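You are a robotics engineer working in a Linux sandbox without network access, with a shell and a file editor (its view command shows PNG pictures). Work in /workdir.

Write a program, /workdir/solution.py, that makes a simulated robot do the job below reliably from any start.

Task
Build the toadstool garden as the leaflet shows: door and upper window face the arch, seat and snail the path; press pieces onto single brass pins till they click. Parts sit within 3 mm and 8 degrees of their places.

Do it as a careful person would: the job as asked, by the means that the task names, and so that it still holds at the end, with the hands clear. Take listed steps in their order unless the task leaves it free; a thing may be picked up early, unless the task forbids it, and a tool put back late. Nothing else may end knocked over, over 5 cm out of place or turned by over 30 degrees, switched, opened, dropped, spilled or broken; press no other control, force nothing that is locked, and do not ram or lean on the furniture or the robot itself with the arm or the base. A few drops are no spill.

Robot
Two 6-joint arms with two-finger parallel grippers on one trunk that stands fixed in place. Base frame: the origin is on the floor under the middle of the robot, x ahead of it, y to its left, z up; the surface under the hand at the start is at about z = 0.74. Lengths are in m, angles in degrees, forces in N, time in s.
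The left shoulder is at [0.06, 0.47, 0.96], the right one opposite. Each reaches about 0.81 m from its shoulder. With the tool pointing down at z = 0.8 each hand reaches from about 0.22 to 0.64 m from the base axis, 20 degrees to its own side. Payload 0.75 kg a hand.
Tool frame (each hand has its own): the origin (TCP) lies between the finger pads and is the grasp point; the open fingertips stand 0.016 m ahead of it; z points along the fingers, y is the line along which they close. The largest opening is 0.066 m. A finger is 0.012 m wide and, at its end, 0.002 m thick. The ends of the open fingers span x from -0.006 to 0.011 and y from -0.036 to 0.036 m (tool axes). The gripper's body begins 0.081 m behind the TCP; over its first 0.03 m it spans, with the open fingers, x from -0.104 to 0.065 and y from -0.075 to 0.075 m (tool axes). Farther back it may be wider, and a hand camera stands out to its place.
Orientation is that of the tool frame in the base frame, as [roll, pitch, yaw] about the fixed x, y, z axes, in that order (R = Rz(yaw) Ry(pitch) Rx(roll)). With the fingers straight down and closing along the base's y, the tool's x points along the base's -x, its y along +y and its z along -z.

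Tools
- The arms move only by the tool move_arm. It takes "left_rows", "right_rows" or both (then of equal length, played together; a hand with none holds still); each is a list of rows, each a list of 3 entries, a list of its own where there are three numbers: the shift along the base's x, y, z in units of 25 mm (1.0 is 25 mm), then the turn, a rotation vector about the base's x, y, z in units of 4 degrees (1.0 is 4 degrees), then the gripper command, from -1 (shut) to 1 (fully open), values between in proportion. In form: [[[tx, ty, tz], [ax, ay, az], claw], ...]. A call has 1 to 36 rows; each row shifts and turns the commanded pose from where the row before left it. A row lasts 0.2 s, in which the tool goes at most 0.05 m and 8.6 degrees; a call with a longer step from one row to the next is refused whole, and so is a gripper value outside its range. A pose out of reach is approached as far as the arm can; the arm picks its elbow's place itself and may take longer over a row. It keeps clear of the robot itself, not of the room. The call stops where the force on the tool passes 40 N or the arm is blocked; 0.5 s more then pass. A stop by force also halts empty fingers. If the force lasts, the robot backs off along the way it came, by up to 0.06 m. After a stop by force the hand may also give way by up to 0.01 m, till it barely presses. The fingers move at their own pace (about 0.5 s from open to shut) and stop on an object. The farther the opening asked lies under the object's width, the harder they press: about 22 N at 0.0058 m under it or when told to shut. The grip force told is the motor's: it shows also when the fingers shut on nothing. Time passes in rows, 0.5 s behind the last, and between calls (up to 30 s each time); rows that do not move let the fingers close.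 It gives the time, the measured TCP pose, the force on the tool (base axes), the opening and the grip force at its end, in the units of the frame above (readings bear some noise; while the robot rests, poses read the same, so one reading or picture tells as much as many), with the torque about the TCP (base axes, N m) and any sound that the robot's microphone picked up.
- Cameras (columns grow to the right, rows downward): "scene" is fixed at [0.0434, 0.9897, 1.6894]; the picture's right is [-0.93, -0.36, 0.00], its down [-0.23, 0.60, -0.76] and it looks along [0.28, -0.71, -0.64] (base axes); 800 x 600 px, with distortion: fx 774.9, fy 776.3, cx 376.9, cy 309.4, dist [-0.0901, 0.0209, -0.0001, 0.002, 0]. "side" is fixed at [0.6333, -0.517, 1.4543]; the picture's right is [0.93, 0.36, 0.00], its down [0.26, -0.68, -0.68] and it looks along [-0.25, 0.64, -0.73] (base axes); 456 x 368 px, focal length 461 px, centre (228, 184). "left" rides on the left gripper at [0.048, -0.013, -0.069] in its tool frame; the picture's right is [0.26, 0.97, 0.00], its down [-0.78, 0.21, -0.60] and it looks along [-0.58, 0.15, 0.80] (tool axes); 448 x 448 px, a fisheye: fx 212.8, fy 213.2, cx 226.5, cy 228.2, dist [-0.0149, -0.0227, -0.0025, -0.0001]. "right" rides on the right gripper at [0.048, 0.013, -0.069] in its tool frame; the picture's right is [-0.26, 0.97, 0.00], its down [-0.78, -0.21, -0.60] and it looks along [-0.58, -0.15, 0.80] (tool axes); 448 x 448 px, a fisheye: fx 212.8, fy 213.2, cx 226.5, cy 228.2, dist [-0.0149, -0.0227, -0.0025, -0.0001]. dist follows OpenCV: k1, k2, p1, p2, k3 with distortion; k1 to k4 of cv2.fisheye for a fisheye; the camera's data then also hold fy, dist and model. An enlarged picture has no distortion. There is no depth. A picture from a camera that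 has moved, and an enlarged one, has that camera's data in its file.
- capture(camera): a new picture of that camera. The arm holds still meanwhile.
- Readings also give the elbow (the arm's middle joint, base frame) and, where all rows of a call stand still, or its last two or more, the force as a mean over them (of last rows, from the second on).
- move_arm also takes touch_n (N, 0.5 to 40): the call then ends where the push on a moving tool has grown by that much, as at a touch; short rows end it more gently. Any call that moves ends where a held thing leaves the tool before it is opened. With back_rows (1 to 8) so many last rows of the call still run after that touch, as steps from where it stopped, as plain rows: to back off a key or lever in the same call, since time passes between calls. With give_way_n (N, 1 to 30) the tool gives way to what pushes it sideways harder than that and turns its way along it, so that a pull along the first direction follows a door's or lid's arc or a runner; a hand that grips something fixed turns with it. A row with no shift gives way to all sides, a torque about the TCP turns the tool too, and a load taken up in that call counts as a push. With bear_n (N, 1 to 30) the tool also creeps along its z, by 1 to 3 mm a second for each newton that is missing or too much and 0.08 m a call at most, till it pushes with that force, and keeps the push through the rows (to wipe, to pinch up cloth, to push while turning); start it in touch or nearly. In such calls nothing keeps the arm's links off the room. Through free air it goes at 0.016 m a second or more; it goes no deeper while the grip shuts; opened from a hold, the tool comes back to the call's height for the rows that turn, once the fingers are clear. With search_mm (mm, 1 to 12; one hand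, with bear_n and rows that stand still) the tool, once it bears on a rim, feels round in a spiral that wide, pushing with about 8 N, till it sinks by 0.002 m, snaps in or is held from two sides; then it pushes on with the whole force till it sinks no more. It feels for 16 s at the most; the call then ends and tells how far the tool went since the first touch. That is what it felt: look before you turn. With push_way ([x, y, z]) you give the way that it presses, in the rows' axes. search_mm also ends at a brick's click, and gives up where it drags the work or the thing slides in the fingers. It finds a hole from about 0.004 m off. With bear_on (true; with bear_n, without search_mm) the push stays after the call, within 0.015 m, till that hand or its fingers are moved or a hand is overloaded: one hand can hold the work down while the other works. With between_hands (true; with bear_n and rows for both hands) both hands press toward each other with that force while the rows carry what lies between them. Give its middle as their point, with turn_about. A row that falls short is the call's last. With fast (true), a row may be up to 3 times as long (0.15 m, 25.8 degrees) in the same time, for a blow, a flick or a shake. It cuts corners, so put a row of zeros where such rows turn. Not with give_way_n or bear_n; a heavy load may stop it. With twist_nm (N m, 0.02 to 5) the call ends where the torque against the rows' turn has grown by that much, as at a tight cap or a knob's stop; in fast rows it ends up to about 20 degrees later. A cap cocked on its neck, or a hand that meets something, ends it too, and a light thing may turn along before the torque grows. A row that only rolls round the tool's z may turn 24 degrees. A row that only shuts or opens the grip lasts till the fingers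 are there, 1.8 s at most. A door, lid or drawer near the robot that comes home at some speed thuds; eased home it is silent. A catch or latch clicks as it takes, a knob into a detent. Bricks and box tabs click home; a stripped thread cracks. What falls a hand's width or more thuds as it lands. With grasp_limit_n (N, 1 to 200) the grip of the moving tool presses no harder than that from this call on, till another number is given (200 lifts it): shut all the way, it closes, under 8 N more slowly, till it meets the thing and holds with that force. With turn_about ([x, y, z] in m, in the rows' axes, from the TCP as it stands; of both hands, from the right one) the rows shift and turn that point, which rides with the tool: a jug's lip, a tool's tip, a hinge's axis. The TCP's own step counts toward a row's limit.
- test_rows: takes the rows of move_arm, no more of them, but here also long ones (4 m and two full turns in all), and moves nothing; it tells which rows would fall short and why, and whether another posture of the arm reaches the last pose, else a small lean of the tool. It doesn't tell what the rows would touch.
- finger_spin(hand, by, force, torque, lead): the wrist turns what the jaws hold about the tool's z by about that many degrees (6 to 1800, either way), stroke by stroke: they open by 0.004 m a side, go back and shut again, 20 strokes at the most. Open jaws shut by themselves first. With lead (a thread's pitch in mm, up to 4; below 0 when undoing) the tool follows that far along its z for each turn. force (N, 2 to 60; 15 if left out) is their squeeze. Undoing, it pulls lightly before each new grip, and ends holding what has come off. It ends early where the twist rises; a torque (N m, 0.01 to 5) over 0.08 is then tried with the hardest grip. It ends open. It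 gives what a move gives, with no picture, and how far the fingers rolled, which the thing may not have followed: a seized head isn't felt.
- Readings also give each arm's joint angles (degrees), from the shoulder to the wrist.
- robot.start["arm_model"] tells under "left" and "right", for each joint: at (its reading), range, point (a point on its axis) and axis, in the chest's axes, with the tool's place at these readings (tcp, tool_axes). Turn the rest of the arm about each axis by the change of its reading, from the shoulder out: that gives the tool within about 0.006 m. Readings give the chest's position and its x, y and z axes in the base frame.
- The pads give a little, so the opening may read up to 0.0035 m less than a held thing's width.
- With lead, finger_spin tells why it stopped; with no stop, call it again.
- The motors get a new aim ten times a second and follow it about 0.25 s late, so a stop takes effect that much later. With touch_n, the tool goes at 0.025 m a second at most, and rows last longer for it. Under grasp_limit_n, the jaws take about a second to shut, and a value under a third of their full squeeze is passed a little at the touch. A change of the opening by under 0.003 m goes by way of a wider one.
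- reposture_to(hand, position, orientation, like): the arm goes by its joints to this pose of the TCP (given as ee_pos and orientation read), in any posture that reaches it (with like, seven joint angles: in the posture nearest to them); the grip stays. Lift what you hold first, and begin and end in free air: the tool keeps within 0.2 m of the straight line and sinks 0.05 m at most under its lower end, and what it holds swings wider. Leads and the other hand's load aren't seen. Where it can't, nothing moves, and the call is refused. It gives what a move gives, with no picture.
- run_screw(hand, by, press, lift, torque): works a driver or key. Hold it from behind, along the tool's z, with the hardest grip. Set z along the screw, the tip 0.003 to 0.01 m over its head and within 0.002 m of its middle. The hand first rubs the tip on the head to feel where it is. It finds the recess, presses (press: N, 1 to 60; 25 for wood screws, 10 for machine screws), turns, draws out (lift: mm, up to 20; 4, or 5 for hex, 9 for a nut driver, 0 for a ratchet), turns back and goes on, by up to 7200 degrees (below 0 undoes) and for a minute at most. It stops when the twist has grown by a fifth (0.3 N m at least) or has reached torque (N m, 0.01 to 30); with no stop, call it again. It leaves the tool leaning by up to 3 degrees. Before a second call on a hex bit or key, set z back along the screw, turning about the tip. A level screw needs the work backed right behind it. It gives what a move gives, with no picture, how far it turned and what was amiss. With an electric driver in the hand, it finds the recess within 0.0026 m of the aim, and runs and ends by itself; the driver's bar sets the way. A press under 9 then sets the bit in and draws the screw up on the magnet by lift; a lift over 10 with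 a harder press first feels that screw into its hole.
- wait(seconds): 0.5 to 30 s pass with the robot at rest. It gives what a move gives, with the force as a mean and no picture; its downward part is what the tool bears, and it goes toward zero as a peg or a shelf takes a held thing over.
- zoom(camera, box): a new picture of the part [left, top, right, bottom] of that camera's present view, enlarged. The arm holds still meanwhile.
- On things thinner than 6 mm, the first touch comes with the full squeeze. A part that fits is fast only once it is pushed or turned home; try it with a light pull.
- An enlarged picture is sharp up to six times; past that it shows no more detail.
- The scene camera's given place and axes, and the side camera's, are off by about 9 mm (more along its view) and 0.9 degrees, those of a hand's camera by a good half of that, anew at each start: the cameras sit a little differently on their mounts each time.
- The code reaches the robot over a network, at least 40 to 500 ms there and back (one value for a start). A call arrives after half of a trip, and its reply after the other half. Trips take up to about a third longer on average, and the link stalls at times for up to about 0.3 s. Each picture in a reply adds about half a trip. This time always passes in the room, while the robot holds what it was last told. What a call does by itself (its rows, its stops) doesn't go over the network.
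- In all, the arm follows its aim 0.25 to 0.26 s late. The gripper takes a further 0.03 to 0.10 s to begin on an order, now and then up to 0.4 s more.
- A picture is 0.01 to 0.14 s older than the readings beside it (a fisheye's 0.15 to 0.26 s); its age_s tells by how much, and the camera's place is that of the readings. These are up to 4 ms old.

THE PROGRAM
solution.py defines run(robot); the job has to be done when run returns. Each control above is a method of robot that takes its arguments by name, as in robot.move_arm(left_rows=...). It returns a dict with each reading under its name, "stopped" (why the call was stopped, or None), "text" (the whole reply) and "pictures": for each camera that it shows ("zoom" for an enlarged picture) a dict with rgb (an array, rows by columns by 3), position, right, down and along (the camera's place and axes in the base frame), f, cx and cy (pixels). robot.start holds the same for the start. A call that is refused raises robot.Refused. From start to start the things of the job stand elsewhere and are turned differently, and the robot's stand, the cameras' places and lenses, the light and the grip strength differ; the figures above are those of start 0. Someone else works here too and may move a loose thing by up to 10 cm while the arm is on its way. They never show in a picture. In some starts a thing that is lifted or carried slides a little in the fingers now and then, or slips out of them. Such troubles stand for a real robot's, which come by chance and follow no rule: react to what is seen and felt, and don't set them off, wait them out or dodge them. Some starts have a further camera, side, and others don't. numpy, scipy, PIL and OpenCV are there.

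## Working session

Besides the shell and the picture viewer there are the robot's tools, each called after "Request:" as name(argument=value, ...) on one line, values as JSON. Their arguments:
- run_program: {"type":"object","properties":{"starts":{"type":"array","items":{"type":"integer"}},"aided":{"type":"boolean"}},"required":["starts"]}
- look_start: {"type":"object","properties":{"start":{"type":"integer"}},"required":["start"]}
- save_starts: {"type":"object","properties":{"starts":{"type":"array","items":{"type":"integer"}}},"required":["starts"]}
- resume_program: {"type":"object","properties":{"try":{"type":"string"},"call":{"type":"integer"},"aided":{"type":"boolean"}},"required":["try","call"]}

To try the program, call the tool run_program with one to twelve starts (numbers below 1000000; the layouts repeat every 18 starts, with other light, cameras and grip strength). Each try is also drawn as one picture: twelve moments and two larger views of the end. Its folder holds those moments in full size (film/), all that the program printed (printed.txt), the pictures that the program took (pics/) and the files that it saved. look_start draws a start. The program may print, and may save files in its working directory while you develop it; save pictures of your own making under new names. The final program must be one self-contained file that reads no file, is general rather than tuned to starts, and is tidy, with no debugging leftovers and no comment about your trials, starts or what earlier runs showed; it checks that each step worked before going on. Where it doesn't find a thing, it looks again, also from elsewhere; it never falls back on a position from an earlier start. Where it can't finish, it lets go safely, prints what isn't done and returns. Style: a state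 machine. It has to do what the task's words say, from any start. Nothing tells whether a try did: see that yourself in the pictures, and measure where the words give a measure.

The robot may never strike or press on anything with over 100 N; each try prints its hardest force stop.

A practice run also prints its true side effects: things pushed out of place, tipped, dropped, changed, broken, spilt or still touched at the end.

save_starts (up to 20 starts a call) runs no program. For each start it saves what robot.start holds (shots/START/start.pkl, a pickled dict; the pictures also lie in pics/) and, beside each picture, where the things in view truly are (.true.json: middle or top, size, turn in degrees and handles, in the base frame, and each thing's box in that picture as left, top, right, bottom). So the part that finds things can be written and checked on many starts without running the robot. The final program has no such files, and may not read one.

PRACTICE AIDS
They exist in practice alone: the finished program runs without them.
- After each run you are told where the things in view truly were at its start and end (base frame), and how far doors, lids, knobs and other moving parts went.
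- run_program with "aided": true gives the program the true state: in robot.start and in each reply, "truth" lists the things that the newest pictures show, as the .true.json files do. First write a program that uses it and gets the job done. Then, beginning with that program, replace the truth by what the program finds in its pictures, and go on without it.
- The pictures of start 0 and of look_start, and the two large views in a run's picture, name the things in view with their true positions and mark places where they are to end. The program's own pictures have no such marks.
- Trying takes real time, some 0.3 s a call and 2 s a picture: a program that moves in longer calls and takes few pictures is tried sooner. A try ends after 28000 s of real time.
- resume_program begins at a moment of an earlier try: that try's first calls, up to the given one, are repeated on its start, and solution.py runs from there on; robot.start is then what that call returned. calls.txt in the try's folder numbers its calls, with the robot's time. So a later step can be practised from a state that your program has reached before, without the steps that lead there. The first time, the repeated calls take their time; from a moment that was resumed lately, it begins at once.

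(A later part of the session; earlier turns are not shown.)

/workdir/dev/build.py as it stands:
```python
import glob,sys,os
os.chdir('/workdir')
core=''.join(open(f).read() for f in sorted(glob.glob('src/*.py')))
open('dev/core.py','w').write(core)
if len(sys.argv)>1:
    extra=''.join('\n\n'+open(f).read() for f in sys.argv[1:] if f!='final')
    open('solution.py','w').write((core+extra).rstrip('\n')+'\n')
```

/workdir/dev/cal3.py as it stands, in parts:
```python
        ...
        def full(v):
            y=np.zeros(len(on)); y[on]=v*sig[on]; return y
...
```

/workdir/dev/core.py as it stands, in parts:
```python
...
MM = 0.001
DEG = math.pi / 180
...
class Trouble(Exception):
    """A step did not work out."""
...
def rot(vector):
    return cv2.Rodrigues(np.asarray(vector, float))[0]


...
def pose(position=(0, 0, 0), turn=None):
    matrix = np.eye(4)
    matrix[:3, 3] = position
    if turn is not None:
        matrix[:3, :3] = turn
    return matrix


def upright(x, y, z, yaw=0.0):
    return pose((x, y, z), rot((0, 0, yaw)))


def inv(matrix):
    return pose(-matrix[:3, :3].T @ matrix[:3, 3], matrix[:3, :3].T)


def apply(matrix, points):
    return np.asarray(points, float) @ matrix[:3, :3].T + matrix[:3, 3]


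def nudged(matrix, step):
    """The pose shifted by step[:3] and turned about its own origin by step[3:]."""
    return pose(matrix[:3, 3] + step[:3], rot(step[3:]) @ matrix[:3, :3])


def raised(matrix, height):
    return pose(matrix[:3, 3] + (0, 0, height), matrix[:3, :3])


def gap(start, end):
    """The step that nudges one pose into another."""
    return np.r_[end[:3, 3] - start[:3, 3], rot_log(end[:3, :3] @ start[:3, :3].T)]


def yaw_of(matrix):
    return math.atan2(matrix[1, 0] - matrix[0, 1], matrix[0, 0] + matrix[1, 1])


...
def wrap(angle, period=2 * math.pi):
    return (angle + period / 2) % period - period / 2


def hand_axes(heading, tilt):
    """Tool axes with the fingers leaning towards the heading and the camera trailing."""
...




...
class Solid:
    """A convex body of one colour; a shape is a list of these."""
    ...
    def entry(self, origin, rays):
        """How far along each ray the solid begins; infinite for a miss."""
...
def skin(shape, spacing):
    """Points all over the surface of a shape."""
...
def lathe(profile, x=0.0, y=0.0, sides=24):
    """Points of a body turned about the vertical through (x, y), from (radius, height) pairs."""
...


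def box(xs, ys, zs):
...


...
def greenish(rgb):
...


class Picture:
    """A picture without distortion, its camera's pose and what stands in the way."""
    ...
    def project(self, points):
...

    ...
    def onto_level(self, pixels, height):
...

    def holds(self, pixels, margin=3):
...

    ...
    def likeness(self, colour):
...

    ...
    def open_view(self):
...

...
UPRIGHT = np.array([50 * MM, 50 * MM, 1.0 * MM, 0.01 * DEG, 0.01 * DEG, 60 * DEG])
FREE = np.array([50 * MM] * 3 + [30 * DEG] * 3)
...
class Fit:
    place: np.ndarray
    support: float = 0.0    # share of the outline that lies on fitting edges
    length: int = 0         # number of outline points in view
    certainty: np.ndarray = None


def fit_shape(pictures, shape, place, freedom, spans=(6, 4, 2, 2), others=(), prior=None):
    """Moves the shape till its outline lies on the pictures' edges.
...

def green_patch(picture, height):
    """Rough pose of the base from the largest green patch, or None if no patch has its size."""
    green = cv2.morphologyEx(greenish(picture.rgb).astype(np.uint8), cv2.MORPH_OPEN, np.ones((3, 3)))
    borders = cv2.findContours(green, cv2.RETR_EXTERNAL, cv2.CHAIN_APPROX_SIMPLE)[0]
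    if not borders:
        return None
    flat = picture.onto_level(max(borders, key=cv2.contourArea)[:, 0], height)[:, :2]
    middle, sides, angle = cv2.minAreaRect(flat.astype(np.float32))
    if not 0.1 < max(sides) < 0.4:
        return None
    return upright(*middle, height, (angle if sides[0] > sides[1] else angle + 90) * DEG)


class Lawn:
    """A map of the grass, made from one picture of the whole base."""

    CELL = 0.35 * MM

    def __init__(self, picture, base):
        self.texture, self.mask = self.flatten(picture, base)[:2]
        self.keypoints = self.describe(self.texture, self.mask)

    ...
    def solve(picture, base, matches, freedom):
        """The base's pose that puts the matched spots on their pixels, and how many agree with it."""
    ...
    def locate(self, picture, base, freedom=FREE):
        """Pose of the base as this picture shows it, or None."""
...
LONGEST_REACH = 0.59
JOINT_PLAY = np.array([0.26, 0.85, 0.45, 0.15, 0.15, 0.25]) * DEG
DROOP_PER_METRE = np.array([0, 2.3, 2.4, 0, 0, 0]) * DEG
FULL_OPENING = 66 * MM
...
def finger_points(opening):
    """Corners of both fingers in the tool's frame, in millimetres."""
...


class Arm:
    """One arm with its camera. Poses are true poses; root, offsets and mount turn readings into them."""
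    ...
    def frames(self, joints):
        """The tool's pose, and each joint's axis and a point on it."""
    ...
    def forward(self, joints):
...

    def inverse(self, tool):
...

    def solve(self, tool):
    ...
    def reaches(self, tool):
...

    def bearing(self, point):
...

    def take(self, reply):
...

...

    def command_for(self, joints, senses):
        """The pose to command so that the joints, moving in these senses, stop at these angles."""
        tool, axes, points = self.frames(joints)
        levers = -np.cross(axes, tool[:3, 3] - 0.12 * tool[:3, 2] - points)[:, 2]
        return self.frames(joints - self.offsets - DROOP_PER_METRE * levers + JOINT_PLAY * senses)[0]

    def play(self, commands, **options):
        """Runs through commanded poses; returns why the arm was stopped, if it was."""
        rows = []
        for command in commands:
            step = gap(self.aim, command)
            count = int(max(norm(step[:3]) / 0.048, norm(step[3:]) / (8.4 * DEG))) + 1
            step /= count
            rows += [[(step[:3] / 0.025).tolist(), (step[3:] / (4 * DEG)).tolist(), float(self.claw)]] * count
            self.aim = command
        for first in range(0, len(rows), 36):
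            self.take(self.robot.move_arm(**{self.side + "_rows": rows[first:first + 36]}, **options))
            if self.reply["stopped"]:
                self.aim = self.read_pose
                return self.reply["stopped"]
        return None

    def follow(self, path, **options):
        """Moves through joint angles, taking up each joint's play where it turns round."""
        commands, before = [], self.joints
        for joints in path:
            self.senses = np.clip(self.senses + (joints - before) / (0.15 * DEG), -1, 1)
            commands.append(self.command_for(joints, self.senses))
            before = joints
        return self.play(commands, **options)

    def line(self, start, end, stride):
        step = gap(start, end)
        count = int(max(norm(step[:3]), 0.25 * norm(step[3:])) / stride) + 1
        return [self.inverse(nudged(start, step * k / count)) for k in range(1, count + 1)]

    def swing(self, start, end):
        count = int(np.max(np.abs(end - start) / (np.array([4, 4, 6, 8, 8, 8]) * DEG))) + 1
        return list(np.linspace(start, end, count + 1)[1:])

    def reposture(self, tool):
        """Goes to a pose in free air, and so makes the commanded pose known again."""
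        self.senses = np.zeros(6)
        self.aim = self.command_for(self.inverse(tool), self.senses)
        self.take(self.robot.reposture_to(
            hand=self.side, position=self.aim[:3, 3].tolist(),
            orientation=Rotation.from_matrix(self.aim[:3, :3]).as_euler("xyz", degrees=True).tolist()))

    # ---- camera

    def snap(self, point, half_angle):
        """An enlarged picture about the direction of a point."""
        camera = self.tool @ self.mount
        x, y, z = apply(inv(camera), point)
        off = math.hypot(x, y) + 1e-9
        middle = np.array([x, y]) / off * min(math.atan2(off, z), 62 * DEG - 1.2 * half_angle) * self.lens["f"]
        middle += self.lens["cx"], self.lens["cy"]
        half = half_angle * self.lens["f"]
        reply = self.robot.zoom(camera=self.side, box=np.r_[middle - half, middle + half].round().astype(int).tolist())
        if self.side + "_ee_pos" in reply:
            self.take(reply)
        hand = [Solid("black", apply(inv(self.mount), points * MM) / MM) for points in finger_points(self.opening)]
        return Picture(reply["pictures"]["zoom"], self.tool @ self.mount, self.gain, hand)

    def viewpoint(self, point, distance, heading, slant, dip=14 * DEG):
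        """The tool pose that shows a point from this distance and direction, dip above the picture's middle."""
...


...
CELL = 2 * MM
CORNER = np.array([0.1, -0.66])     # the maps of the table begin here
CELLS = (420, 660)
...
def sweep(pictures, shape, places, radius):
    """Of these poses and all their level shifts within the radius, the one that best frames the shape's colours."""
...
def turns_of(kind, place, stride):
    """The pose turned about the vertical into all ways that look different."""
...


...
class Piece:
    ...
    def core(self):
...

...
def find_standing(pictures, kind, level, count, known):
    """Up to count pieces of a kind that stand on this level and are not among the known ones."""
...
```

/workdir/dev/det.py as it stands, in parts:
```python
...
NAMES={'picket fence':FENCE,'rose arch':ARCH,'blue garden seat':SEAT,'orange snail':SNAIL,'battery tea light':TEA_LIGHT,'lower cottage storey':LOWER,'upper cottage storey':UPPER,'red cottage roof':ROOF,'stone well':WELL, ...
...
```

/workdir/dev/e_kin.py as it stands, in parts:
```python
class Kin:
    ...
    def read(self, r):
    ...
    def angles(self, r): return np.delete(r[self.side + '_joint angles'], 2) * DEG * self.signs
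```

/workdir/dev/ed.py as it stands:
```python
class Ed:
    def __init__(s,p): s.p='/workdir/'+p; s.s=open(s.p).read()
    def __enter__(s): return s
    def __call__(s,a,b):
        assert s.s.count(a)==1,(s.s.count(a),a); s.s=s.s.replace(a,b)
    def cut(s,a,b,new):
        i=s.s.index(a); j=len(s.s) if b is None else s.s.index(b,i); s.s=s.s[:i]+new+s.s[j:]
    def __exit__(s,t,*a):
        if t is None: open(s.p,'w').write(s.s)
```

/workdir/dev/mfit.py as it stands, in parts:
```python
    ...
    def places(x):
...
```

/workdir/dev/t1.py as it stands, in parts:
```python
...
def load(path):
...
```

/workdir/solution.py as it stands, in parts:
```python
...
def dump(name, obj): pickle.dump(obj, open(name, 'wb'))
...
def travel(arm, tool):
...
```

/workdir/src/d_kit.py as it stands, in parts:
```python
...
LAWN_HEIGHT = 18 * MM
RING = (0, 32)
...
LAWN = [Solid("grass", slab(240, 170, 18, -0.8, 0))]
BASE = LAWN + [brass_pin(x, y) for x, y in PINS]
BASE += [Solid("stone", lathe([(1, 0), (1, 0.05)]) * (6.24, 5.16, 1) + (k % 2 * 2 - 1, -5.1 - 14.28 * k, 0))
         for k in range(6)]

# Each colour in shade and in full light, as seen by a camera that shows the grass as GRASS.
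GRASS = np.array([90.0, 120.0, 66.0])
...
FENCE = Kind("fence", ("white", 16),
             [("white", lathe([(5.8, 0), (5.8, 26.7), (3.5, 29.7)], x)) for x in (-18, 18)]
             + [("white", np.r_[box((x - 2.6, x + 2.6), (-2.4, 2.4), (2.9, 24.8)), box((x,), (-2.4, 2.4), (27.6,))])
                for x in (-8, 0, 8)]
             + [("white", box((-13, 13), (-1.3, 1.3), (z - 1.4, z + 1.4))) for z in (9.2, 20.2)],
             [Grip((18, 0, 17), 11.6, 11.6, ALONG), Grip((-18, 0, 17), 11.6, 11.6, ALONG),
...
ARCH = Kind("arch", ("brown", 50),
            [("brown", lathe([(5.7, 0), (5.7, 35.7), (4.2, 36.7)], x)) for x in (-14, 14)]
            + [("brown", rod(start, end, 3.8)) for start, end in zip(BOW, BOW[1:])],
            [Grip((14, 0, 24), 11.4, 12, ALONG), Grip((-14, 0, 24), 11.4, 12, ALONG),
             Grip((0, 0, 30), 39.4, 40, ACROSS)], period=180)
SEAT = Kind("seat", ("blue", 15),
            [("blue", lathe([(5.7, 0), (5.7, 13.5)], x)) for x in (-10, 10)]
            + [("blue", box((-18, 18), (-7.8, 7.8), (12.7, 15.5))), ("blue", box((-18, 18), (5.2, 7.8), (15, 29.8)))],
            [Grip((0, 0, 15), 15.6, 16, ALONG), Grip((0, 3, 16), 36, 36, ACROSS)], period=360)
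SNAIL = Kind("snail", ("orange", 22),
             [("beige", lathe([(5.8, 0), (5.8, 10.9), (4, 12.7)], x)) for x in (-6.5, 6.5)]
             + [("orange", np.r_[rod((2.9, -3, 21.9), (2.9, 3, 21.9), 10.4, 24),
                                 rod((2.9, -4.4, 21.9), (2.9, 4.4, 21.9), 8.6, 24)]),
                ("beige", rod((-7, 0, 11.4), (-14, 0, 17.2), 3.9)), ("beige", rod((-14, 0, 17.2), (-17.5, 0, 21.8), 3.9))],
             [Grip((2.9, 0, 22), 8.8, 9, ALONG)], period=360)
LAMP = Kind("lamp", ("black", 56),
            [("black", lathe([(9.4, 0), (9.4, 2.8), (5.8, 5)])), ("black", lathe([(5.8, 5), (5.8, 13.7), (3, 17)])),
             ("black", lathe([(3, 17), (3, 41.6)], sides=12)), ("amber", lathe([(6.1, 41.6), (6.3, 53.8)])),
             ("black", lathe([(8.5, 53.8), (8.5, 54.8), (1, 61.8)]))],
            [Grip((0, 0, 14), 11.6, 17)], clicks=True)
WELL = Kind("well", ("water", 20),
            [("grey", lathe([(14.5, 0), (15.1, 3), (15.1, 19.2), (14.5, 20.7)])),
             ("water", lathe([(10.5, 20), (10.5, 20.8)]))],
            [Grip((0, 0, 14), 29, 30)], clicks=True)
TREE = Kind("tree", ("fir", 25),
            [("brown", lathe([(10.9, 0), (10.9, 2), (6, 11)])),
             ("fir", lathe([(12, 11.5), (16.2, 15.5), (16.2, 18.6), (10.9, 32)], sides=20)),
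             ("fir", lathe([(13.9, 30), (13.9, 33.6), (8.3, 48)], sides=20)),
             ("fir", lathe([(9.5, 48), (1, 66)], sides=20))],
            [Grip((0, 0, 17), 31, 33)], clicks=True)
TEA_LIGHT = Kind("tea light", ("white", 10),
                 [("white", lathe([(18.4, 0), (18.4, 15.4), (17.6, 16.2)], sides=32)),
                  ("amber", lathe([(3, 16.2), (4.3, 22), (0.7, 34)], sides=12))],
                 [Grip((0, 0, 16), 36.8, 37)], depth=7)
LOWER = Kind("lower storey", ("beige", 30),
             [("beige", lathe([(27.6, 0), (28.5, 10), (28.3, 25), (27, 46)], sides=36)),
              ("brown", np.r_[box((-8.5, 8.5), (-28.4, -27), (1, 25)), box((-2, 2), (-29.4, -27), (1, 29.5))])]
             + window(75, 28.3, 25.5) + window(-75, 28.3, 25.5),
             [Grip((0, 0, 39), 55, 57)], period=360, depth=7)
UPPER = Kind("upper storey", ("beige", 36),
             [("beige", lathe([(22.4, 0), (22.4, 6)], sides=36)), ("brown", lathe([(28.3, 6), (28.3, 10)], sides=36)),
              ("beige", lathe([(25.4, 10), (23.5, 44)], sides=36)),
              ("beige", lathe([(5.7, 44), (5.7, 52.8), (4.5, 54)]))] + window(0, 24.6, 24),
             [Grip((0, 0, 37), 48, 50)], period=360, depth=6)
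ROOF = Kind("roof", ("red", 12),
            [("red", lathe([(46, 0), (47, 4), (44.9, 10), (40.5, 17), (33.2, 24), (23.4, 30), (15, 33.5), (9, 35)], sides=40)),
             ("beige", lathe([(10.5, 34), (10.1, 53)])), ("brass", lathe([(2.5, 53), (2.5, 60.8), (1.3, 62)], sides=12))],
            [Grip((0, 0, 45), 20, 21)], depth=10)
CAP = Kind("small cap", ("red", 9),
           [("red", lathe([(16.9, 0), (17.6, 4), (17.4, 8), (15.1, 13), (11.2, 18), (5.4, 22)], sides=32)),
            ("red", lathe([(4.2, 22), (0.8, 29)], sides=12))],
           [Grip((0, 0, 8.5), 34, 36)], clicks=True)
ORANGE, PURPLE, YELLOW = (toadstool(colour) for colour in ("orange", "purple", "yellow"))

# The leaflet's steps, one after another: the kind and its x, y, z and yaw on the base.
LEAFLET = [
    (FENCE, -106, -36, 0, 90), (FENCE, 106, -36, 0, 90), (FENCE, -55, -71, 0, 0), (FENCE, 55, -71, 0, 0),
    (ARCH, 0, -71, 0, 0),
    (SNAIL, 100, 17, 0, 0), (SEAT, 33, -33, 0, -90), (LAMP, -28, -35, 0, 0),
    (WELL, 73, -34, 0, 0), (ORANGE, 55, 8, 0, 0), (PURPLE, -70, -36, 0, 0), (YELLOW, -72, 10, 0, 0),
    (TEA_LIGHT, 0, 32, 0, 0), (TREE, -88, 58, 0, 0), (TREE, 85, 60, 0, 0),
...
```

```bash
cd /workdir && cat > src/i_room.py <<'E'
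# ---------------------------------------------------------------- room to move

PAD = np.array([4.2, 0, 10]) * MM   # the middle of the pads in the tool's frame
FINGER_SKIN = skin([Solid("black", finger_points(0)[0])], 4 * MM)
HAND_SKIN = skin([Solid("black", box(*sides)) for sides in (
    ((-24, 24), (-75, 75), (-72, -100)),     # rail
    ((20, 65), (-32, 32), (-69, -100)),      # hand camera
    ((-110, -20), (-24, 24), (-92, -135)),   # housing on the other side
    ((-38, 38), (-35, 35), (-100, -235)))], 10 * MM)


def hand_points(opening):
    finger = FINGER_SKIN + (0, opening / 2, 0)
    return np.vstack([finger, finger * (1, -1, 1), HAND_SKIN])


def cells_of(points):
    columns, rows = np.clip(((points[:, :2] - CORNER) / CELL).round().astype(int), 0, np.subtract(CELLS, 1)).T
    return rows, columns


def heights_of(point_sets):
    heights = np.zeros(CELLS[::-1], np.float32)
    for points in point_sets:
        np.maximum.at(heights, cells_of(points), points[:, 2].astype(np.float32))
    return cv2.morphologyEx(heights, cv2.MORPH_CLOSE, np.ones((3, 3)))


class Room:
    """The heights of all that stands on the table, grown by one margin after another."""

    def __init__(self, heights, table):
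        self.table = table
        layers = [heights]
        for k in range(7):
            layers.append(cv2.dilate(layers[-1], cv2.getStructuringElement(k % 2, (3, 3))) + 0.4 * CELL)
        self.layers = np.stack(layers, -1)
        self.skyline = cv2.dilate(np.maximum(heights, np.float32(table)), np.ones((25, 25))) + 0.018

    def clearance(self, points):
        """How far the points keep from everything; below zero if they touch."""
        if points[:, 2].min() < self.table + 0.5 * MM:
            return -CELL
        return CELL * (np.sum((points[:, 2:] > self.layers[cells_of(points)]).all(0)) - 1)

    def lift_needed(self, points):
        """How much the points must rise to pass over everything near them."""
        return np.max(self.skyline[cells_of(points)] - points[:, 2])


# ---------------------------------------------------------------- choosing grasps

TILTS = (0, 10, 20, 30, 40, 50)


@dataclass(eq=False)
class Grasp:
    arm: Arm
    grip: Grip
    tool: np.ndarray    # in the piece's frame
    cost: float

    def opening(self, margin):
        return min(self.grip.span * MM + 2 * margin, FULL_OPENING)


def grasps_of(kind, arms):
    return [Grasp(arm, grip, pose(np.multiply(grip.spot, MM), hand_axes(heading * DEG, tilt * DEG)) @ pose(-PAD),
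                  grip.cost + ((tilt - 10) / 25) ** 2)
            for arm in arms for grip in kind.grips for heading in grip.headings
            for tilt in TILTS if tilt <= grip.steepest]


class Planner:
    """Rates grasps by how easily the arm reaches them and how much room the hand has."""

    def __init__(self, room):
        self.room, self.known = room, {}

    def rate(self, grasp, place, margin):
        tool = place @ grasp.tool
        key = grasp.arm, grasp.opening(margin), (tool.round(4) + 0.0).tobytes()
        if key not in self.known:
            self.known[key] = self.rate_pose(grasp.arm, tool, grasp.opening(margin))
        return self.known[key]

    def rate_pose(self, arm, tool, opening):
        stretch = max(arm.stretch(tool), arm.stretch(raised(tool, 0.03)))
        if stretch > LONGEST_REACH or not arm.reaches(tool):
            return math.inf
        clearance = self.room.clearance(apply(tool, hand_points(opening)))
        if clearance < 0:
            return math.inf
        joints = arm.inverse(tool)
        return (((0.01 - min(clearance, 0.01)) / 0.004) ** 2 + (max(stretch - 0.54, 0) / 0.035) ** 2
                + (max(30 * DEG - joints[4], 0) / (10 * DEG)) ** 2 + (joints[5] / (150 * DEG)) ** 2)

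    def picks(self, grasps, place):
        """(cost, grasp) for every grasp that can pick the piece up, best first."""
        rated = [(grasp.cost + self.rate(grasp, place, 4 * MM), grasp) for grasp in grasps]
        return sorted((entry for entry in rated if entry[0] < math.inf), key=lambda entry: entry[0])

    def best_drop(self, grasp, places):
        """(cost, place) of the best of these places to put the piece down."""
        return min(((self.rate(grasp, place, 2 * MM), place) for place in places), key=lambda entry: entry[0])

    def best_move(self, picks, places):
        """(cost, grasp, place) of the best way to bring a piece to one of these places."""
        best = math.inf, None, None
        for cost, grasp in picks:
            if cost < best[0]:
                more, place = self.best_drop(grasp, places)
                best = min(best, (cost + more, grasp, place), key=lambda entry: entry[0])
        return best


def alike(kind, place):
    """All poses in which the piece looks as it does in this one."""
    return [place @ upright(0, 0, 0, yaw) for yaw in np.arange(0, 359 * DEG, kind.period or 15 * DEG)]


E
python dev/build.py && cd dev && cat > plan.py <<'E'
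from det import *
import json
BASE_SKIN=skin(BASE,1.5*MM)
for s in map(int,sys.argv[1:]):
    st=pickle.load(open(f'/workdir/shots/{s}/start.pkl','rb')); arms=[Arm(types.SimpleNamespace(start=st),k) for k in('left','right')]
    T={}
    for f in glob.glob(f'/workdir/shots/{s}/**/*.true.json',recursive=True):
        t=json.load(open(f)); t=t['things'] if isinstance(t,dict) else t
        for x in t: T[tuple(x['centre'])]=x
    b=[x for x in T.values() if x['name']=='garden base'][0]; base=upright(*b['centre'][:2],0.758,b['yaw']*DEG)
    loose=[Piece(NAMES[x['name']],upright(*x['centre'][:2],0.74,x['yaw']*DEG)) for x in T.values() if x['name'] in NAMES]; built=[]; out=[]; t0=time.time()
    for k,x,y,z,yaw in LEAFLET:
        goal=base@upright(x*MM,y*MM,z*MM,yaw*DEG); G=grasps_of(k,arms); best=None
        cands=[p for p in loose if p.kind is k] or [None]
        for p in cands:
            P=Planner(Room(heights_of([apply(base,BASE_SKIN)]+[apply(q.place,q.kind.skin) for q in loose+built if q is not p]),0.74))
            pk=P.picks(G,p.place) if p else []; m=P.best_move(pk,alike(k,goal)); d=P.best_move([(g.cost,g) for g in G],alike(k,goal))
            if best is None or m[0]<best[0][0]: best=(m,p,pk,d)
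        m,p,pk,d=best; f=lambda c:'--' if c==math.inf else f'{c:.0f}'
        out.append(k.name[:2]+(f(m[0]) if p and m[0]<1e9 else '('+(f(pk[0][0]) if pk else '--' if p else '')+'+'+f(d[0])+')'))
        if p: loose.remove(p)
        built.append(Piece(k,goal))
    print(s,f'{time.time()-t0:.0f}s',' '.join(out))
E
python plan.py $(seq 0 17)
```

```text
0 1s fe3 fe3 fe10 fe4 ar5 sn3 se(3+2) la(+1) we8 or1 pu2 ye0 te0 tr(+0) tr(+3) lo1 up0 ro0 sm(+0)
1 2s fe2 fe2 fe7 fe3 ar2 sn(--+1) se(3+3) la(+1) we5 or2 pu2 ye4 te1 tr(+0) tr(+3) lo1 up1 ro1 sm(+1)
2 2s fe4 fe3 fe6 fe3 ar(--+0) sn2 se(1+3) la(+1) we5 or1 pu(0+2) ye0 te0 tr(+0) tr(+2) lo1 up0 ro1 sm(+1)
3 1s fe3 fe2 fe3 fe3 ar7 sn(--+0) se4 la(+1) we5 or2 pu5 ye9 te1 tr(+0) tr(+0) lo1 up1 ro1 sm(+1)
4 1s fe3 fe3 fe6 fe(1+3) ar(0+3) sn(--+0) se(0+1) la(+1) we(0+4) or0 pu4 ye0 te0 tr(+0) tr(+0) lo1 up0 ro0 sm(+0)
5 1s fe8 fe2 fe5 fe3 ar3 sn1 se2 la(+2) we4 or0 pu5 ye1 te1 tr(+1) tr(+0) lo1 up4 ro4 sm(+1)
6 2s fe2 fe2 fe7 fe(--+2) ar2 sn4 se6 la(+1) we5 or9 pu(1+2) ye(1+0) te1 tr(+0) tr(+3) lo1 up0 ro1 sm(+1)
7 2s fe7 fe2 fe6 fe3 ar1 sn1 se4 la(+1) we4 or11 pu7 ye1 te1 tr(+0) tr(+1) lo2 up2 ro1 sm(+1)
8 2s fe3 fe3 fe5 fe7 ar3 sn1 se2 la(+1) we4 or1 pu2 ye1 te2 tr(+1) tr(+0) lo4 up5 ro4 sm(+1)
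9 2s fe3 fe3 fe6 fe4 ar1 sn2 se8 la(+1) we4 or3 pu8 ye(0+0) te1 tr(+0) tr(+1) lo1 up(--+1) ro1 sm(+1)
10 2s fe4 fe2 fe3 fe4 ar1 sn1 se3 la(+1) we3 or1 pu3 ye1 te0 tr(+2) tr(+0) lo2 up5 ro4 sm(+1)
11 2s fe3 fe3 fe7 fe5 ar8 sn(0+1) se(--+2) la(+1) we3 or1 pu2 ye0 te0 tr(+0) tr(+3) lo0 up0 ro0 sm(+0)
12 1s fe8 fe2 fe3 fe7 ar1 sn1 se3 la(+3) we4 or(--+2) pu5 ye4 te10 tr(+2) tr(+1) lo5 up3 ro3 sm(+2)
13 1s fe3 fe3 fe3 fe7 ar1 sn1 se(3+1) la(+1) we4 or1 pu2 ye1 te0 tr(+1) tr(+0) lo1 up5 ro4 sm(+0)
14 1s fe3 fe2 fe3 fe3 ar1 sn2 se3 la(+1) we5 or1 pu3 ye1 te1 tr(+2) tr(+0) lo5 up3 ro4 sm(+1)
15 1s fe2 fe2 fe3 fe6 ar1 sn0 se4 la(+2) we4 or2 pu9 ye(1+0) te1 tr(+0) tr(+1) lo1 up1 ro1 sm(+2)
16 2s fe3 fe2 fe3 fe5 ar3 sn1 se(2+4) la(+1) we9 or2 pu8 ye8 te2 tr(+1) tr(+1) lo2 up1 ro1 sm(+2)
17 2s fe5 fe3 fe9 fe(3+2) ar5 sn3 se3 la(+1) we6 or1 pu2 ye0 te0 tr(+0) tr(+3) lo0 up1 ro0 sm(+0)
```

```bash
cd /workdir/dev && python - <<'E'
from ed import Ed
with Ed('src/g_arm.py') as e:
    e.cut('    def command_for','    def line(','''    def command_for(self, joints, senses):
        """The angles to command so that the joints, moving in these senses, stop at the given angles."""
        tool, axes, points = self.frames(joints)
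        levers = -np.cross(axes, tool[:3, 3] - 0.12 * tool[:3, 2] - points)[:, 2]
        return joints - self.offsets - DROOP_PER_METRE * levers + JOINT_PLAY * senses

    def play(self, commands, **options):
        """Runs through commanded poses; returns why the arm was stopped, if it was."""
        rows = []
        for command in commands:
            step = gap(self.aim, command)
            count = int(max(norm(step[:3]) / 0.048, norm(step[3:]) / (8.4 * DEG))) + 1
            step /= count
            rows += [[(step[:3] / 0.025).tolist(), (step[3:] / (4 * DEG)).tolist(), float(self.claw)]] * count
            self.aim = command
        for first in range(0, len(rows), 36):
            self.take(self.robot.move_arm(**{self.side + "_rows": rows[first:first + 36]}, **options))
            if self.reply["stopped"]:
                self.forget_aim()
                return self.reply["stopped"]
        return None

    def forget_aim(self):
        """Reckons the commanded pose from the readings, after the robot has changed it by itself."""
        self.aim = self.frames(self.command_for(self.joints, self.senses))[0]

    def follow(self, path, trimmed=False, **options):
        """Moves through joint angles, taking up each joint's play where it turns round.

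        A trimmed move also makes up for what the joints miss their aim by now.
        """
        trim = (self.solve(self.aim) - self.command_for(self.joints, self.senses)) * trimmed
        commands, before = [], self.joints
        for joints in path:
            self.senses = np.clip(self.senses + (joints - before) / (0.1 * DEG), -1, 1)
            commands.append(self.frames(self.command_for(joints, self.senses) + trim)[0])
            before = joints
        return self.play(commands, **options)

    def slide(self, tool, stride=10 * MM, **options):
        """A short, straight and exact move."""
        path = self.line(self.tool, tool, stride)
        return self.follow(path + path[-1:], trimmed=True, **options)

    def settle(self, tool, point, tolerance):
        """Corrects the pose till a point of the tool's frame is where it should be."""
        for _ in range(6):
            miss = apply(tool, point) - apply(self.tool, point)
            log('   settle', miss / MM, gap(self.tool, tool)[3:] / DEG)  # DEV
            if norm(miss * (1, 1, 0.5)) < tolerance:
                break
            self.slide(tool)

    def set_fingers(self, opening, **options):
        self.claw = 2 * np.clip(opening / FULL_OPENING, 0, 1) - 1
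        self.play([self.aim], **options)

    def within_reach(self, tool):
        """The pose, drawn towards the shoulder as far as it is out of reach."""
        wrist = tool[:3, 3] - tool[:3, 2] * self.hand - self.shoulder
        out = norm(wrist[:2])
        excess = max(0.0, out - math.sqrt((LONGEST_REACH + 4 * MM) ** 2 - wrist[2] ** 2))
        return pose(-wrist * (1, 1, 0) * excess / out) @ tool

''')
    e("return [self.inverse(nudged(start, step * k / count)) for k","return [self.inverse(self.within_reach(nudged(start, step * k / count))) for k")
    e("self.aim = self.command_for(self.inverse(tool), self.senses)","self.aim = self.frames(self.command_for(self.inverse(tool), self.senses))[0]")
    e('''        if self.side + "_ee_pos" in reply:
            self.take(reply)
''','')
    e('''        return Picture(reply["pictures"]["zoom"], self.tool @ self.mount, self.gain, hand)
''','''        keep_shot(self, reply)  # DEV
        return Picture(reply["pictures"]["zoom"], camera, self.gain, hand)
''')
    e('''    # ---- camera
''','''    def travel(self, goal, room, load=()):
        """Goes straight up, across above everything on the way, and straight down."""
        points = np.vstack([hand_points(self.opening)[::3], *load])
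        start = self.tool
        level = min(start[2, 3], goal[2, 3])
        for _ in range(6):
            def lifted(tool):
                return self.within_reach(raised(tool, max(0.0, level - tool[2, 3])))
            ends = [self.inverse(lifted(tool)) for tool in (start, goal)]
            across = [lifted(self.forward(joints)) for joints in [ends[0]] + self.swing(*ends)]
            needs = [room.lift_needed(apply(tool, points)) + tool[2, 3] for tool in across]
            short = [need for need, tool in zip(needs, across) if need > tool[2, 3] + MM]
            if not short:
                break
            level = max(short)
        path = self.line(start, across[0], 0.025) + [self.inverse(tool) for tool in across + across[-1:]]
        path += self.line(across[-1], goal, 0.02)
        stopped = self.follow(path + path[-1:])
        if stopped:
            raise Trouble("the arm was stopped on its way: " + stopped)

    # ---- camera
''')
with Ed('src/f_lawn.py') as e:
    e.cut('def green_patch','class Lawn','''def green_patches(picture, height):
    """Rough poses of the base: the green patches of about its size, the largest first."""
    green = cv2.morphologyEx(greenish(picture.rgb).astype(np.uint8), cv2.MORPH_OPEN, np.ones((3, 3)))
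    borders = cv2.findContours(green, cv2.RETR_EXTERNAL, cv2.CHAIN_APPROX_SIMPLE)[0]
    for border in sorted(borders, key=cv2.contourArea, reverse=True)[:3]:
        flat = picture.onto_level(border[:, 0], height)[:, :2]
        middle, sides, angle = cv2.minAreaRect(flat.astype(np.float32))
        if 0.06 < min(sides) and 0.12 < max(sides) < 0.4:
            yield upright(*middle, height, (angle if sides[0] > sides[1] else angle + 90) * DEG)


''')
with Ed('src/d_kit.py') as e:
    e('''         for k in range(6)]
''','''         for k in range(6)]
BASE_SKIN = skin(BASE + [Solid("grey", lathe([(23, 0), (23, 7)], *RING))], 1.5 * MM)
''')
    e('''# The leaflet's steps''','''KINDS = [ROOF, UPPER, LOWER, TEA_LIGHT, TREE, CAP, WELL, SEAT, PURPLE, YELLOW, ORANGE, SNAIL, LAMP, ARCH, FENCE]

# The leaflet's steps''')
with Ed('src/h_find.py') as e:
    e('''@dataclass(eq=False)
class Piece:''','''def turn_by_marks(pictures, kind, place):
    """A round piece turned so that its door and windows match the pictures, and whether any was seen."""
    marks = [solid for solid in kind.shape if norm(solid.points.mean(0)[:2]) > 0.02]
    spots = skin(marks, 1.5 * MM)
    places = turns_of(kind, place, 3 * DEG)
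    found, missed = np.zeros((2, len(places)))
    for picture in pictures:
        marked = np.maximum(picture.likeness("brown"), picture.likeness("pane"))
        points = np.array([apply(turned, spots) for turned in places])
        outward, sight = (points - place[:3, 3]) * (1, 1, 0), picture.place[:3, 3] - points
        facing = (outward * sight).sum(2) / norm(outward, axis=2) / norm(sight, axis=2)
        pixels = picture.project(points)
        columns, rows = np.moveaxis(np.clip(pixels, 0, picture.size - 1).astype(int), -1, 0)
        weights = np.maximum(facing - 0.15, 0) * picture.holds(pixels) * picture.open_view[rows, columns]
        found += (weights * marked[rows, columns]).sum(1)
        missed += (weights * (1 - marked[rows, columns])).sum(1)
    best = np.argmax(found - 0.6 * missed)
    log('   marks', kind.name, found[best].round(1), missed[best].round(1), round(yaw_of(places[best]) / DEG))  # DEV
    return places[best], bool(found[best] > max(8, missed[best]))


@dataclass(eq=False)
class Piece:''')
    e('''    place: np.ndarray

''','''    place: np.ndarray
    turn_seen: bool = True

''')
with Ed('dev/build.py') as e:
    e.cut("open('dev/core.py'",None,'''dev=open('dev/hooks.py').read()
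open('dev/core.py','w').write(core+dev)
if sys.argv[1:]==['final']:
    open('solution.py','w').write(''.join(l for l in core.splitlines(True) if not l.rstrip().endswith('# DEV')).rstrip('\\n')+'\\n')
elif len(sys.argv)>1:
    open('solution.py','w').write(core+dev+''.join('\\n\\n'+open(f).read() for f in sys.argv[1:] if f!='dev'))
''')
E
cat > hooks.py <<'E'

# ---------------------------------------------------------------- development hooks
import pickle, time, traceback
np.set_printoptions(precision=1, suppress=True, linewidth=200)
DEVS = dict(robot=None, shots=0, job=None)
def log(*a):
    if DEVS['robot'] is not None:
        with open('log.txt', 'a') as f: print(f"{DEVS['robot'].clock:.0f}/{DEVS['robot'].calls}", *[round(float(x), 2) if isinstance(x, (float, np.floating)) else x for x in a], file=f)
def keep_shot(arm, reply):
    if DEVS['robot'] is None: return
    d = dict(reply['pictures']['zoom']); d['rgb'] = cv2.imencode('.jpg', d['rgb'], [1, 97, cv2.IMWRITE_JPEG_SAMPLING_FACTOR, cv2.IMWRITE_JPEG_SAMPLING_FACTOR_444])[1]
    DEVS['shots'] += 1; log('   shot', DEVS['shots'] - 1)
    with open('shots.pkl', 'ab') as f: pickle.dump(dict(side=arm.side, data=d, q=arm.read_joints, opening=arm.opening, tool=arm.tool, mount=arm.mount, gain=arm.gain), f)
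def keep(tag, *a):
    if DEVS['robot'] is None: return
    with open('keep.pkl', 'ab') as f: pickle.dump((tag, DEVS['shots'] - 1, a), f)
class Rec:
    def __init__(s, robot): s._r = robot; s.start = robot.start; s.Refused = robot.Refused; s.clock = 0; s.calls = 0
    def __getattr__(s, name):
        def call(**kw):
            r = getattr(s._r, name)(**kw); s.clock = r.get('clock', s.clock); s.calls += 1
            with open('calls.pkl', 'ab') as f: pickle.dump((name, kw, {k: v for k, v in r.items() if k not in ('pictures', 'truth')}), f)
            return r
        return call
def six(step): return np.asarray(step) / ([MM] * 3 + [DEG] * 3)
plain_run = globals().get('run')
def run(robot):
    DEVS['robot'] = robot = Rec(robot); pickle.dump({k: v for k, v in robot.start.items() if k != 'pictures'} | {'pictures': {k: {a: b for a, b in v.items() if a != 'rgb'} for k, v in robot.start['pictures'].items()}}, open('start.pkl', 'wb'))
    try: plain_run(robot)
    except Exception: log(traceback.format_exc()); print(traceback.format_exc()[-400:])
    print('cpu', round(time.process_time()), 'shots', DEVS['shots'])
E
cat > ../src/k_job.py <<'E'
# ---------------------------------------------------------------- the job

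TABLE_HEIGHT = 0.74
PARKED = np.array([5, -5, 95, 0, 85, 0]) * DEG
# Calibration views: towards the shoulder, across, distance; then turn, slant, dip and roll in degrees.
CALIBRATION_VIEWS = [
    (0.03, 0.04, 0.2, 50, 30, 8, 0), (0.03, 0, 0.36, 20, 56, 10, 0), (0.03, 0.02, 0.2, 0, 52, 10, 0),
    (0.05, 0, 0.19, -45, 40, 14, 0), (0.03, -0.04, 0.22, -80, 25, 5, 0), (0.05, 0, 0.36, -15, 40, 14, 20),
    (0.05, 0, 0.19, 0, 15, 10, 30), (-0.03, 0, 0.2, 0, 30, 16, -30), (0.05, 0, 0.22, 85, 25, 8, 0)]
SURVEY_SPOTS = [(0.32, 0.3), (0.33, 0.1), (0.34, -0.08), (0.5, -0.14), (0.5, 0.14),
                (0.66, -0.06), (0.67, 0.1), (0.65, 0.29), (0.49, 0.33)]


def play_in_fingers(tool, place, spread):
    """Covariance of a held piece's pose, from deviations in the tool's axes about the pads."""
    axes, lever = tool[:3, :3], place[:3, 3] - apply(tool, PAD)
    effect = np.block([[axes, np.cross(axes.T, lever).T], [np.zeros((3, 3)), axes]]) * spread
    return effect @ effect.T


class Job:
    """The state machine. Each state is a method that returns the next one."""

    def __init__(self, robot):
        self.arms = [Arm(robot, side) for side in ("left", "right")]
        self.base = self.lawn = None
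        self.table = TABLE_HEIGHT
        self.clutter = np.full(CELLS[::-1], TABLE_HEIGHT + 0.05, np.float32)
        self.loose, self.built = [], {}
        self.arm = self.piece = self.grasp = self.held = self.goal = self.item = None

    # ---- getting about

    def others(self):
        """All pieces but the one at hand."""
        built = [Piece(LEAFLET[item][0], self.base @ place) for item, place in self.built.items()]
        return [piece for piece in self.loose + built if piece is not self.piece]

    def room(self, *also):
        points = [apply(piece.place, piece.kind.skin) for piece in self.others() + list(also)]
        if self.base is not None:
            points.append(apply(self.base, BASE_SKIN))
        return Room(np.maximum(heights_of(points), self.clutter), self.table)

    def use(self, arm):
        """Parks the other arm if it is out."""
        if self.arm not in (None, arm):
            self.park()
        self.arm = arm

    def park(self):
        self.go(self.arm.forward(PARKED * (-self.arm.sign, 1, 1, 1, 1, 1)))
        self.arm = None

    def go(self, tool):
        if self.held is None:
            self.arm.travel(tool, self.room(*[self.piece] * (self.piece is not None)))
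        else:
            self.arm.travel(tool, self.room(), [apply(self.held, self.piece.kind.skin[::5])])

    def look(self, point, distance, half_angle, turn=0, slant=15, dip=12, roll=0):
        """A picture of a point from about the wished direction, or None if the arm cannot get there."""
        for share, extra in itertools.product((1, 0.75, 0.5, 0.25, 0), range(slant, 64, 3)):
            heading = self.arm.bearing(point) + share * turn * DEG
            tool = self.arm.viewpoint(point, distance, heading, extra * DEG, dip * DEG) @ upright(0, 0, 0, roll * DEG)
            if self.arm.reaches(tool) and tool[2, 3] > self.table + 0.095:
                self.go(tool)
                return self.arm.snap(point, half_angle * DEG)
        return None

    def nearest_arm(self, point):
        return min(self.arms, key=lambda arm: norm(point - arm.shoulder))

    # ---- states: getting to know the arms and the table

    def start(self):
        for arm in self.arms:
            arm.reposture(arm.forward(PARKED * (-arm.sign, 1, 1, 1, 1, 1)))
        return self.find_base

    def find_base(self):
        """Looks for the lawn and maps its grass."""
        height = TABLE_HEIGHT + LAWN_HEIGHT
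        for x, y in ((0.47, 0.03), (0.47, -0.15), (0.47, 0.2), (0.33, 0), (0.62, 0)):
            point = np.array([x, y, height])
            self.use(self.nearest_arm(point))
            wide = self.look(point, 0.38, 34)
            for patch in green_patches(wide, height) if wide else ():
                if self.map_lawn(patch[:3, 3]):
                    return self.calibrate
        raise Trouble("the garden base was not found")

    def whole_lawn(self, point):
        """A picture of the whole base, which also sets the camera's white balance."""
        picture = self.look(point, 0.32, 26)
        if picture is None or greenish(picture.rgb).mean() < 0.1:
            return None
        change = GRASS / np.median(picture.rgb[greenish(picture.rgb)], 0)
        self.arm.gain = self.arm.gain * change
        picture.rgb *= change.astype(np.float32)
        return picture

    def map_lawn(self, point):
        self.use(self.nearest_arm(point))
        picture = self.whole_lawn(point)
        for patch in green_patches(picture, point[2]) if picture else ():
            rough = fit_shape([picture], LAWN, patch, FREE, (24, 12, 6, 3)).place
            fit = max((fit_shape([picture], BASE, rough @ upright(0, 0, 0, yaw), FREE, (4, 3, 2, 2))
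                       for yaw in (0, math.pi)), key=lambda fit: fit.support)
            log('ref', fit.support)  # DEV
            if fit.support > 0.55:
                self.lawn = Lawn(picture, fit.place)
                self.base = upright(*fit.place[:2, 3], point[2], yaw_of(fit.place))
                return True
        return False

    def calibrate(self):
        """Looks at the lawn from many sides with each arm and fits the arms' errors."""
        sightings, seen, middle = [], self.base, self.base[:3, 3]
        for arm in sorted(self.arms, key=lambda arm: arm is not self.arm):
            self.use(arm)
            toward = rot((0, 0, arm.bearing(middle) + math.pi))
            for view in [None] + CALIBRATION_VIEWS:
                picture = (self.look(middle + toward @ (*view[:2], 0), view[2], min(22, 4.6 / view[2]), *view[3:])
                           if view else self.whole_lawn(middle))
                found = picture and self.lawn.locate(picture, seen)
                if found is not None:
                    seen = found
                    sightings.append((arm, arm.read_joints, inv(seen) @ picture.place))
        self.base, misfit = calibrate(sightings, self.base)
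        log('cal', misfit, len(sightings), self.base[:3, 3] / MM, yaw_of(self.base) / DEG)  # DEV
        keep('cal', self.base, {arm.side: (arm.offsets, arm.mount, arm.gain, arm.root) for arm in self.arms})  # DEV
        if misfit > 1.6 or len(sightings) < 16:
            for arm in self.arms:
                arm.offsets, arm.mount, arm.root = np.zeros(6), arm.told_mount, np.eye(4)
            raise Trouble("the views of the lawn do not agree")
        self.table = self.base[2, 3] - LAWN_HEIGHT
        return self.survey

    def survey(self):
        """Looks over the whole table and lists the loose pieces."""
        pictures = []
        for arm in sorted(self.arms, key=lambda arm: arm is not self.arm):
            self.use(arm)
            pictures += [self.look(np.array([x, y * arm.sign, self.table + 0.01]), 0.33, 24, slant=27)
                         for x, y in SURVEY_SPOTS]
        pictures = [picture for picture in pictures if picture]
        self.loose = []
        for kind in KINDS:
            count = sum(entry[0] is kind and item not in self.built for item, entry in enumerate(LEAFLET))
            for piece in find_standing(pictures, kind, self.table, count, self.others()):
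                if kind in (LOWER, UPPER):
                    piece.place, piece.turn_seen = turn_by_marks(pictures, kind, piece.place)
                self.loose.append(piece)
        self.clutter = self.clutter * 0
        log('survey', len(self.loose), [(p.kind.name, *(p.place[:2, 3] / MM).round().astype(int).tolist(), round(yaw_of(p.place) / DEG)) for p in self.loose])  # DEV
        keep('survey', [(p.kind.name, p.place) for p in self.loose])  # DEV
        return self.choose


E
cat > x_try.py <<'E'
def goal_of(job, item):
    k, x, y, z, yaw = LEAFLET[item]; return job.base @ upright(x * MM, y * MM, z * MM, yaw * DEG)
def held_fit(job, pic, spread, spans=(8, 4, 2, 2)):
    a = job.arm; place = a.tool @ job.held
    f = fit_shape([pic], job.piece.kind.shape, place, play_in_fingers(a.tool, place, spread * np.array([MM] * 3 + [DEG] * 3)), spans)
    keep('held', job.piece.kind.name, f.place)
    pad = lambda h: h @ pose(np.multiply(job.grasp.grip.spot, MM))
    log('  held', f.support, f.length, 'moved', six(gap(pad(job.held), pad(inv(a.tool) @ f.place))), 'open', a.opening / MM)
    job.held = inv(a.tool) @ f.place; return f
def pick(job):
    a, p, g = job.arm, job.piece, job.grasp; k = p.kind
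    a.claw = 2 * g.opening(4 * MM) / FULL_OPENING - 1
    tool = p.place @ g.tool; rise = k.height - g.grip.spot[2] * MM + 0.025
    job.go(a.within_reach(raised(tool, rise)))
    pic = a.snap(p.core, 20 * DEG)
    f = fit_shape([pic], k.shape, sweep([pic], k.shape, [p.place], 6 * MM), UPRIGHT * [1, 1, .5, 1, 1, .1 if k.period else 1e-4], (8, 4, 2, 2)); keep('look', k.name, f.place)
    log('  look', f.support, six(gap(p.place, f.place)))
    if f.support < 0.4: raise Trouble('not there')
    p.place = f.place; tool = p.place @ g.tool
    a.slide(a.within_reach(raised(tool, rise - 0.012))); a.slide(raised(tool, 0.005)); a.settle(tool, PAD, 0.8 * MM)
    before = a.tool; a.set_fingers(0); a.play([a.aim] * 2)
    log('  shut', a.opening / MM, a.reply[a.side + '_grip_force'], six(gap(before, a.tool)))
    job.held = inv(a.tool) @ p.place
    held_fit(job, a.snap(p.core, 22 * DEG), np.array([1.5, 1.5, 1.5, 2, 2, 2]))
    a.slide(a.within_reach(raised(a.tool, 0.025)))
    log('  lifted', a.opening / MM)
def lawn_fix(job, pic):
    b = job.lawn.locate(pic, job.base, np.array([20, 20, 1, .3, .3, 5]) * ([MM] * 3 + [DEG] * 3))
    log('  lawn', None if b is None else six(gap(job.base @ pose(apply(inv(job.base), job.goal[:3, 3])), b @ pose(apply(inv(job.base), job.goal[:3, 3])))))
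    return job.goal if b is None else b @ inv(job.base) @ job.goal
def say(a, tag, ref):
    r = a.reply; log('  ' + tag, 'foot', six(gap(ref, a.tool @ DEVS['job'].held)), 'F', np.array(r[a.side + '_ft_force']), 'open', a.opening / MM, r['stopped'], [l for l in r['text'].split('\n') if not l.startswith(('left_', 'right_', 'clock', 'chest'))])
def insert(job, goal):
    a, k = job.arm, job.piece.kind
    a.slide(raised(goal, -0.002) @ inv(job.held), 2 * MM); say(a, 'down', goal)
    a.play([a.aim] * 10, bear_n=10 if k.clicks else 4, push_way=[0, 0, -1]); say(a, 'bear', goal)
def place(job):
    a, k = job.arm, job.piece.kind; foot = lambda: job.held[:3, 3]
    job.go(a.within_reach(raised(job.goal, k.depth + 0.014) @ inv(job.held)))
    for h in (0.005, 0.003):
        pic = a.snap(apply(a.tool @ job.held, k.core / 2), 26 * DEG)
        held_fit(job, pic, np.array([1, .5, 1, 1, 3, 1.5])); goal = lawn_fix(job, pic)
        if not k.period:
            goal = goal @ upright(0, 0, 0, wrap(yaw_of(a.tool @ job.held) - yaw_of(goal)))
        a.settle(raised(goal, k.depth + h) @ inv(job.held), foot(), 0.4 * MM)
    insert(job, goal)
    pic = a.snap(apply(a.tool @ job.held, k.core / 2), 26 * DEG); held_fit(job, pic, np.array([1, .5, 1, 1, 3, 1.5]))
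    before = a.tool; a.set_fingers(job.grasp.opening(2 * MM)); log('  opened', six(gap(before, a.tool)))
    job.held = None; a.forget_aim()
    top = a.within_reach(raised(a.tool, k.height - job.grasp.grip.spot[2] * MM + 0.025)); a.slide(top); log('  left', six(gap(top, a.tool))); a.forget_aim()
    pic = a.snap(apply(goal, k.core), 22 * DEG); goal = lawn_fix(job, pic) if k.period else goal
    f = fit_shape([pic], k.shape, goal, np.array([1, 1, 5, 3, 3, 2 if k.period else .01]) * ([MM] * 3 + [DEG] * 3), (12, 6, 3, 2)); keep('check', k.name, f.place)
    log(' CHECK', k.name, f.support, six(gap(goal, f.place)))
def choose(job):
    DEVS['job'] = job
    for item, (k, *_) in enumerate(LEAFLET):
        best = (math.inf,)
        for p in [p for p in job.loose if p.kind is k]:
            job.piece = p; P = Planner(job.room()); m = P.best_move(P.picks(grasps_of(k, job.arms), p.place), alike(k, goal_of(job, item)))
            if m[0] < best[0]: best = (*m, p)
        job.piece = None
        if best[0] == math.inf: log('SKIP', k.name); continue
        _, job.grasp, job.goal, p = best; job.use(job.grasp.arm); job.piece = p
        t = job.grasp.tool; log('ITEM', item, k.name, job.arm.side, job.grasp.grip.spot, 'tilt', round(math.degrees(math.acos(-t[2, 2]))), 'cost', best[0])
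        try: pick(job); place(job)
        except Trouble as e:
            log('TROUBLE', e); job.piece = None
            if job.held is not None: return None
            continue
        job.loose.remove(p); job.built[item] = inv(job.base) @ job.goal; job.piece = None
    job.park()
Job.choose = choose
def plain_run(robot):
    state = Job(robot).start
    while state: state = state()
E
python build.py dev/x_try.py && python -c "import core" && python -m pyflakes ../solution.py 2>/dev/null | head
```

```text
(no output)
```

Request:
run_program(starts=[14])

```text
start 14: the program ran to its end; ended at 976 s after 672 calls; force stops 0; side effects: none; picture: runs/012_start14/film.png
truly, at the start (base frame, m): garden base middle [0.482, -0.088, 0.753], turned -90.0 degrees; picket fence middle [0.309, -0.157, 0.755], turned 32.0 degrees; picket fence middle [0.291, -0.359, 0.755], turned -83.0 degrees; picket fence middle [0.327, -0.225, 0.755], turned 164.0 degrees; picket fence middle [0.576, -0.327, 0.755], turned 103.0 degrees; rose arch middle [0.52, -0.254, 0.768], turned -53.0 degrees; blue garden seat middle [0.448, -0.258, 0.755], turned 83.0 degrees; orange snail middle [0.621, -0.096, 0.756], turned -125.0 degrees; battery tea light middle [0.373, -0.292, 0.757], turned -99.0 degrees; lower cottage storey middle [0.318, 0.158, 0.763], turned 153.0 degrees; upper cottage storey middle [0.468, 0.104, 0.767], turned -108.0 degrees; red cottage roof middle [0.619, 0.131, 0.771], turned -90.0 degrees; stone well middle [0.628, -0.148, 0.75], turned 74.0 degrees; tiny yellow toadstool middle [0.607, -0.233, 0.758], turned -94.0 degrees; tiny purple toadstool middle [0.296, -0.105, 0.758], turned -156.0 degrees; tiny orange toadstool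 middle [0.289, -0.299, 0.758], turned 145.0 degrees
truly, at the end (base frame, m): garden base middle [0.482, -0.088, 0.753], turned -90.0 degrees; picket fence middle [0.445, -0.194, 0.773], turned -2.0 degrees; picket fence middle [0.411, -0.143, 0.773], turned -91.0 degrees; picket fence middle [0.411, -0.033, 0.773], turned -92.0 degrees; picket fence middle [0.446, 0.018, 0.773], turned 179.0 degrees; rose arch middle [0.411, -0.088, 0.786], turned 89.0 degrees; blue garden seat middle [0.448, -0.121, 0.773], turned 180.0 degrees; orange snail middle [0.603, -0.067, 0.746], turned -87.0 degrees; battery tea light middle [0.514, -0.088, 0.775], turned -144.0 degrees; lower cottage storey middle [0.515, -0.089, 0.781], turned -89.0 degrees; upper cottage storey middle [0.514, -0.089, 0.824], turned -86.0 degrees; red cottage roof middle [0.514, -0.089, 0.872], turned -137.0 degrees; stone well middle [0.447, -0.161, 0.768], turned 135.0 degrees; tiny yellow toadstool middle [0.492, -0.016, 0.776], turned -92.0 degrees; tiny purple toadstool middle [0.446, -0.018, 0.777], turned -131.0 degrees; tiny orange toadstool middle [0.489, -0.143, 0.776], turned 84.0 degrees
cpu 43 shots 148
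```

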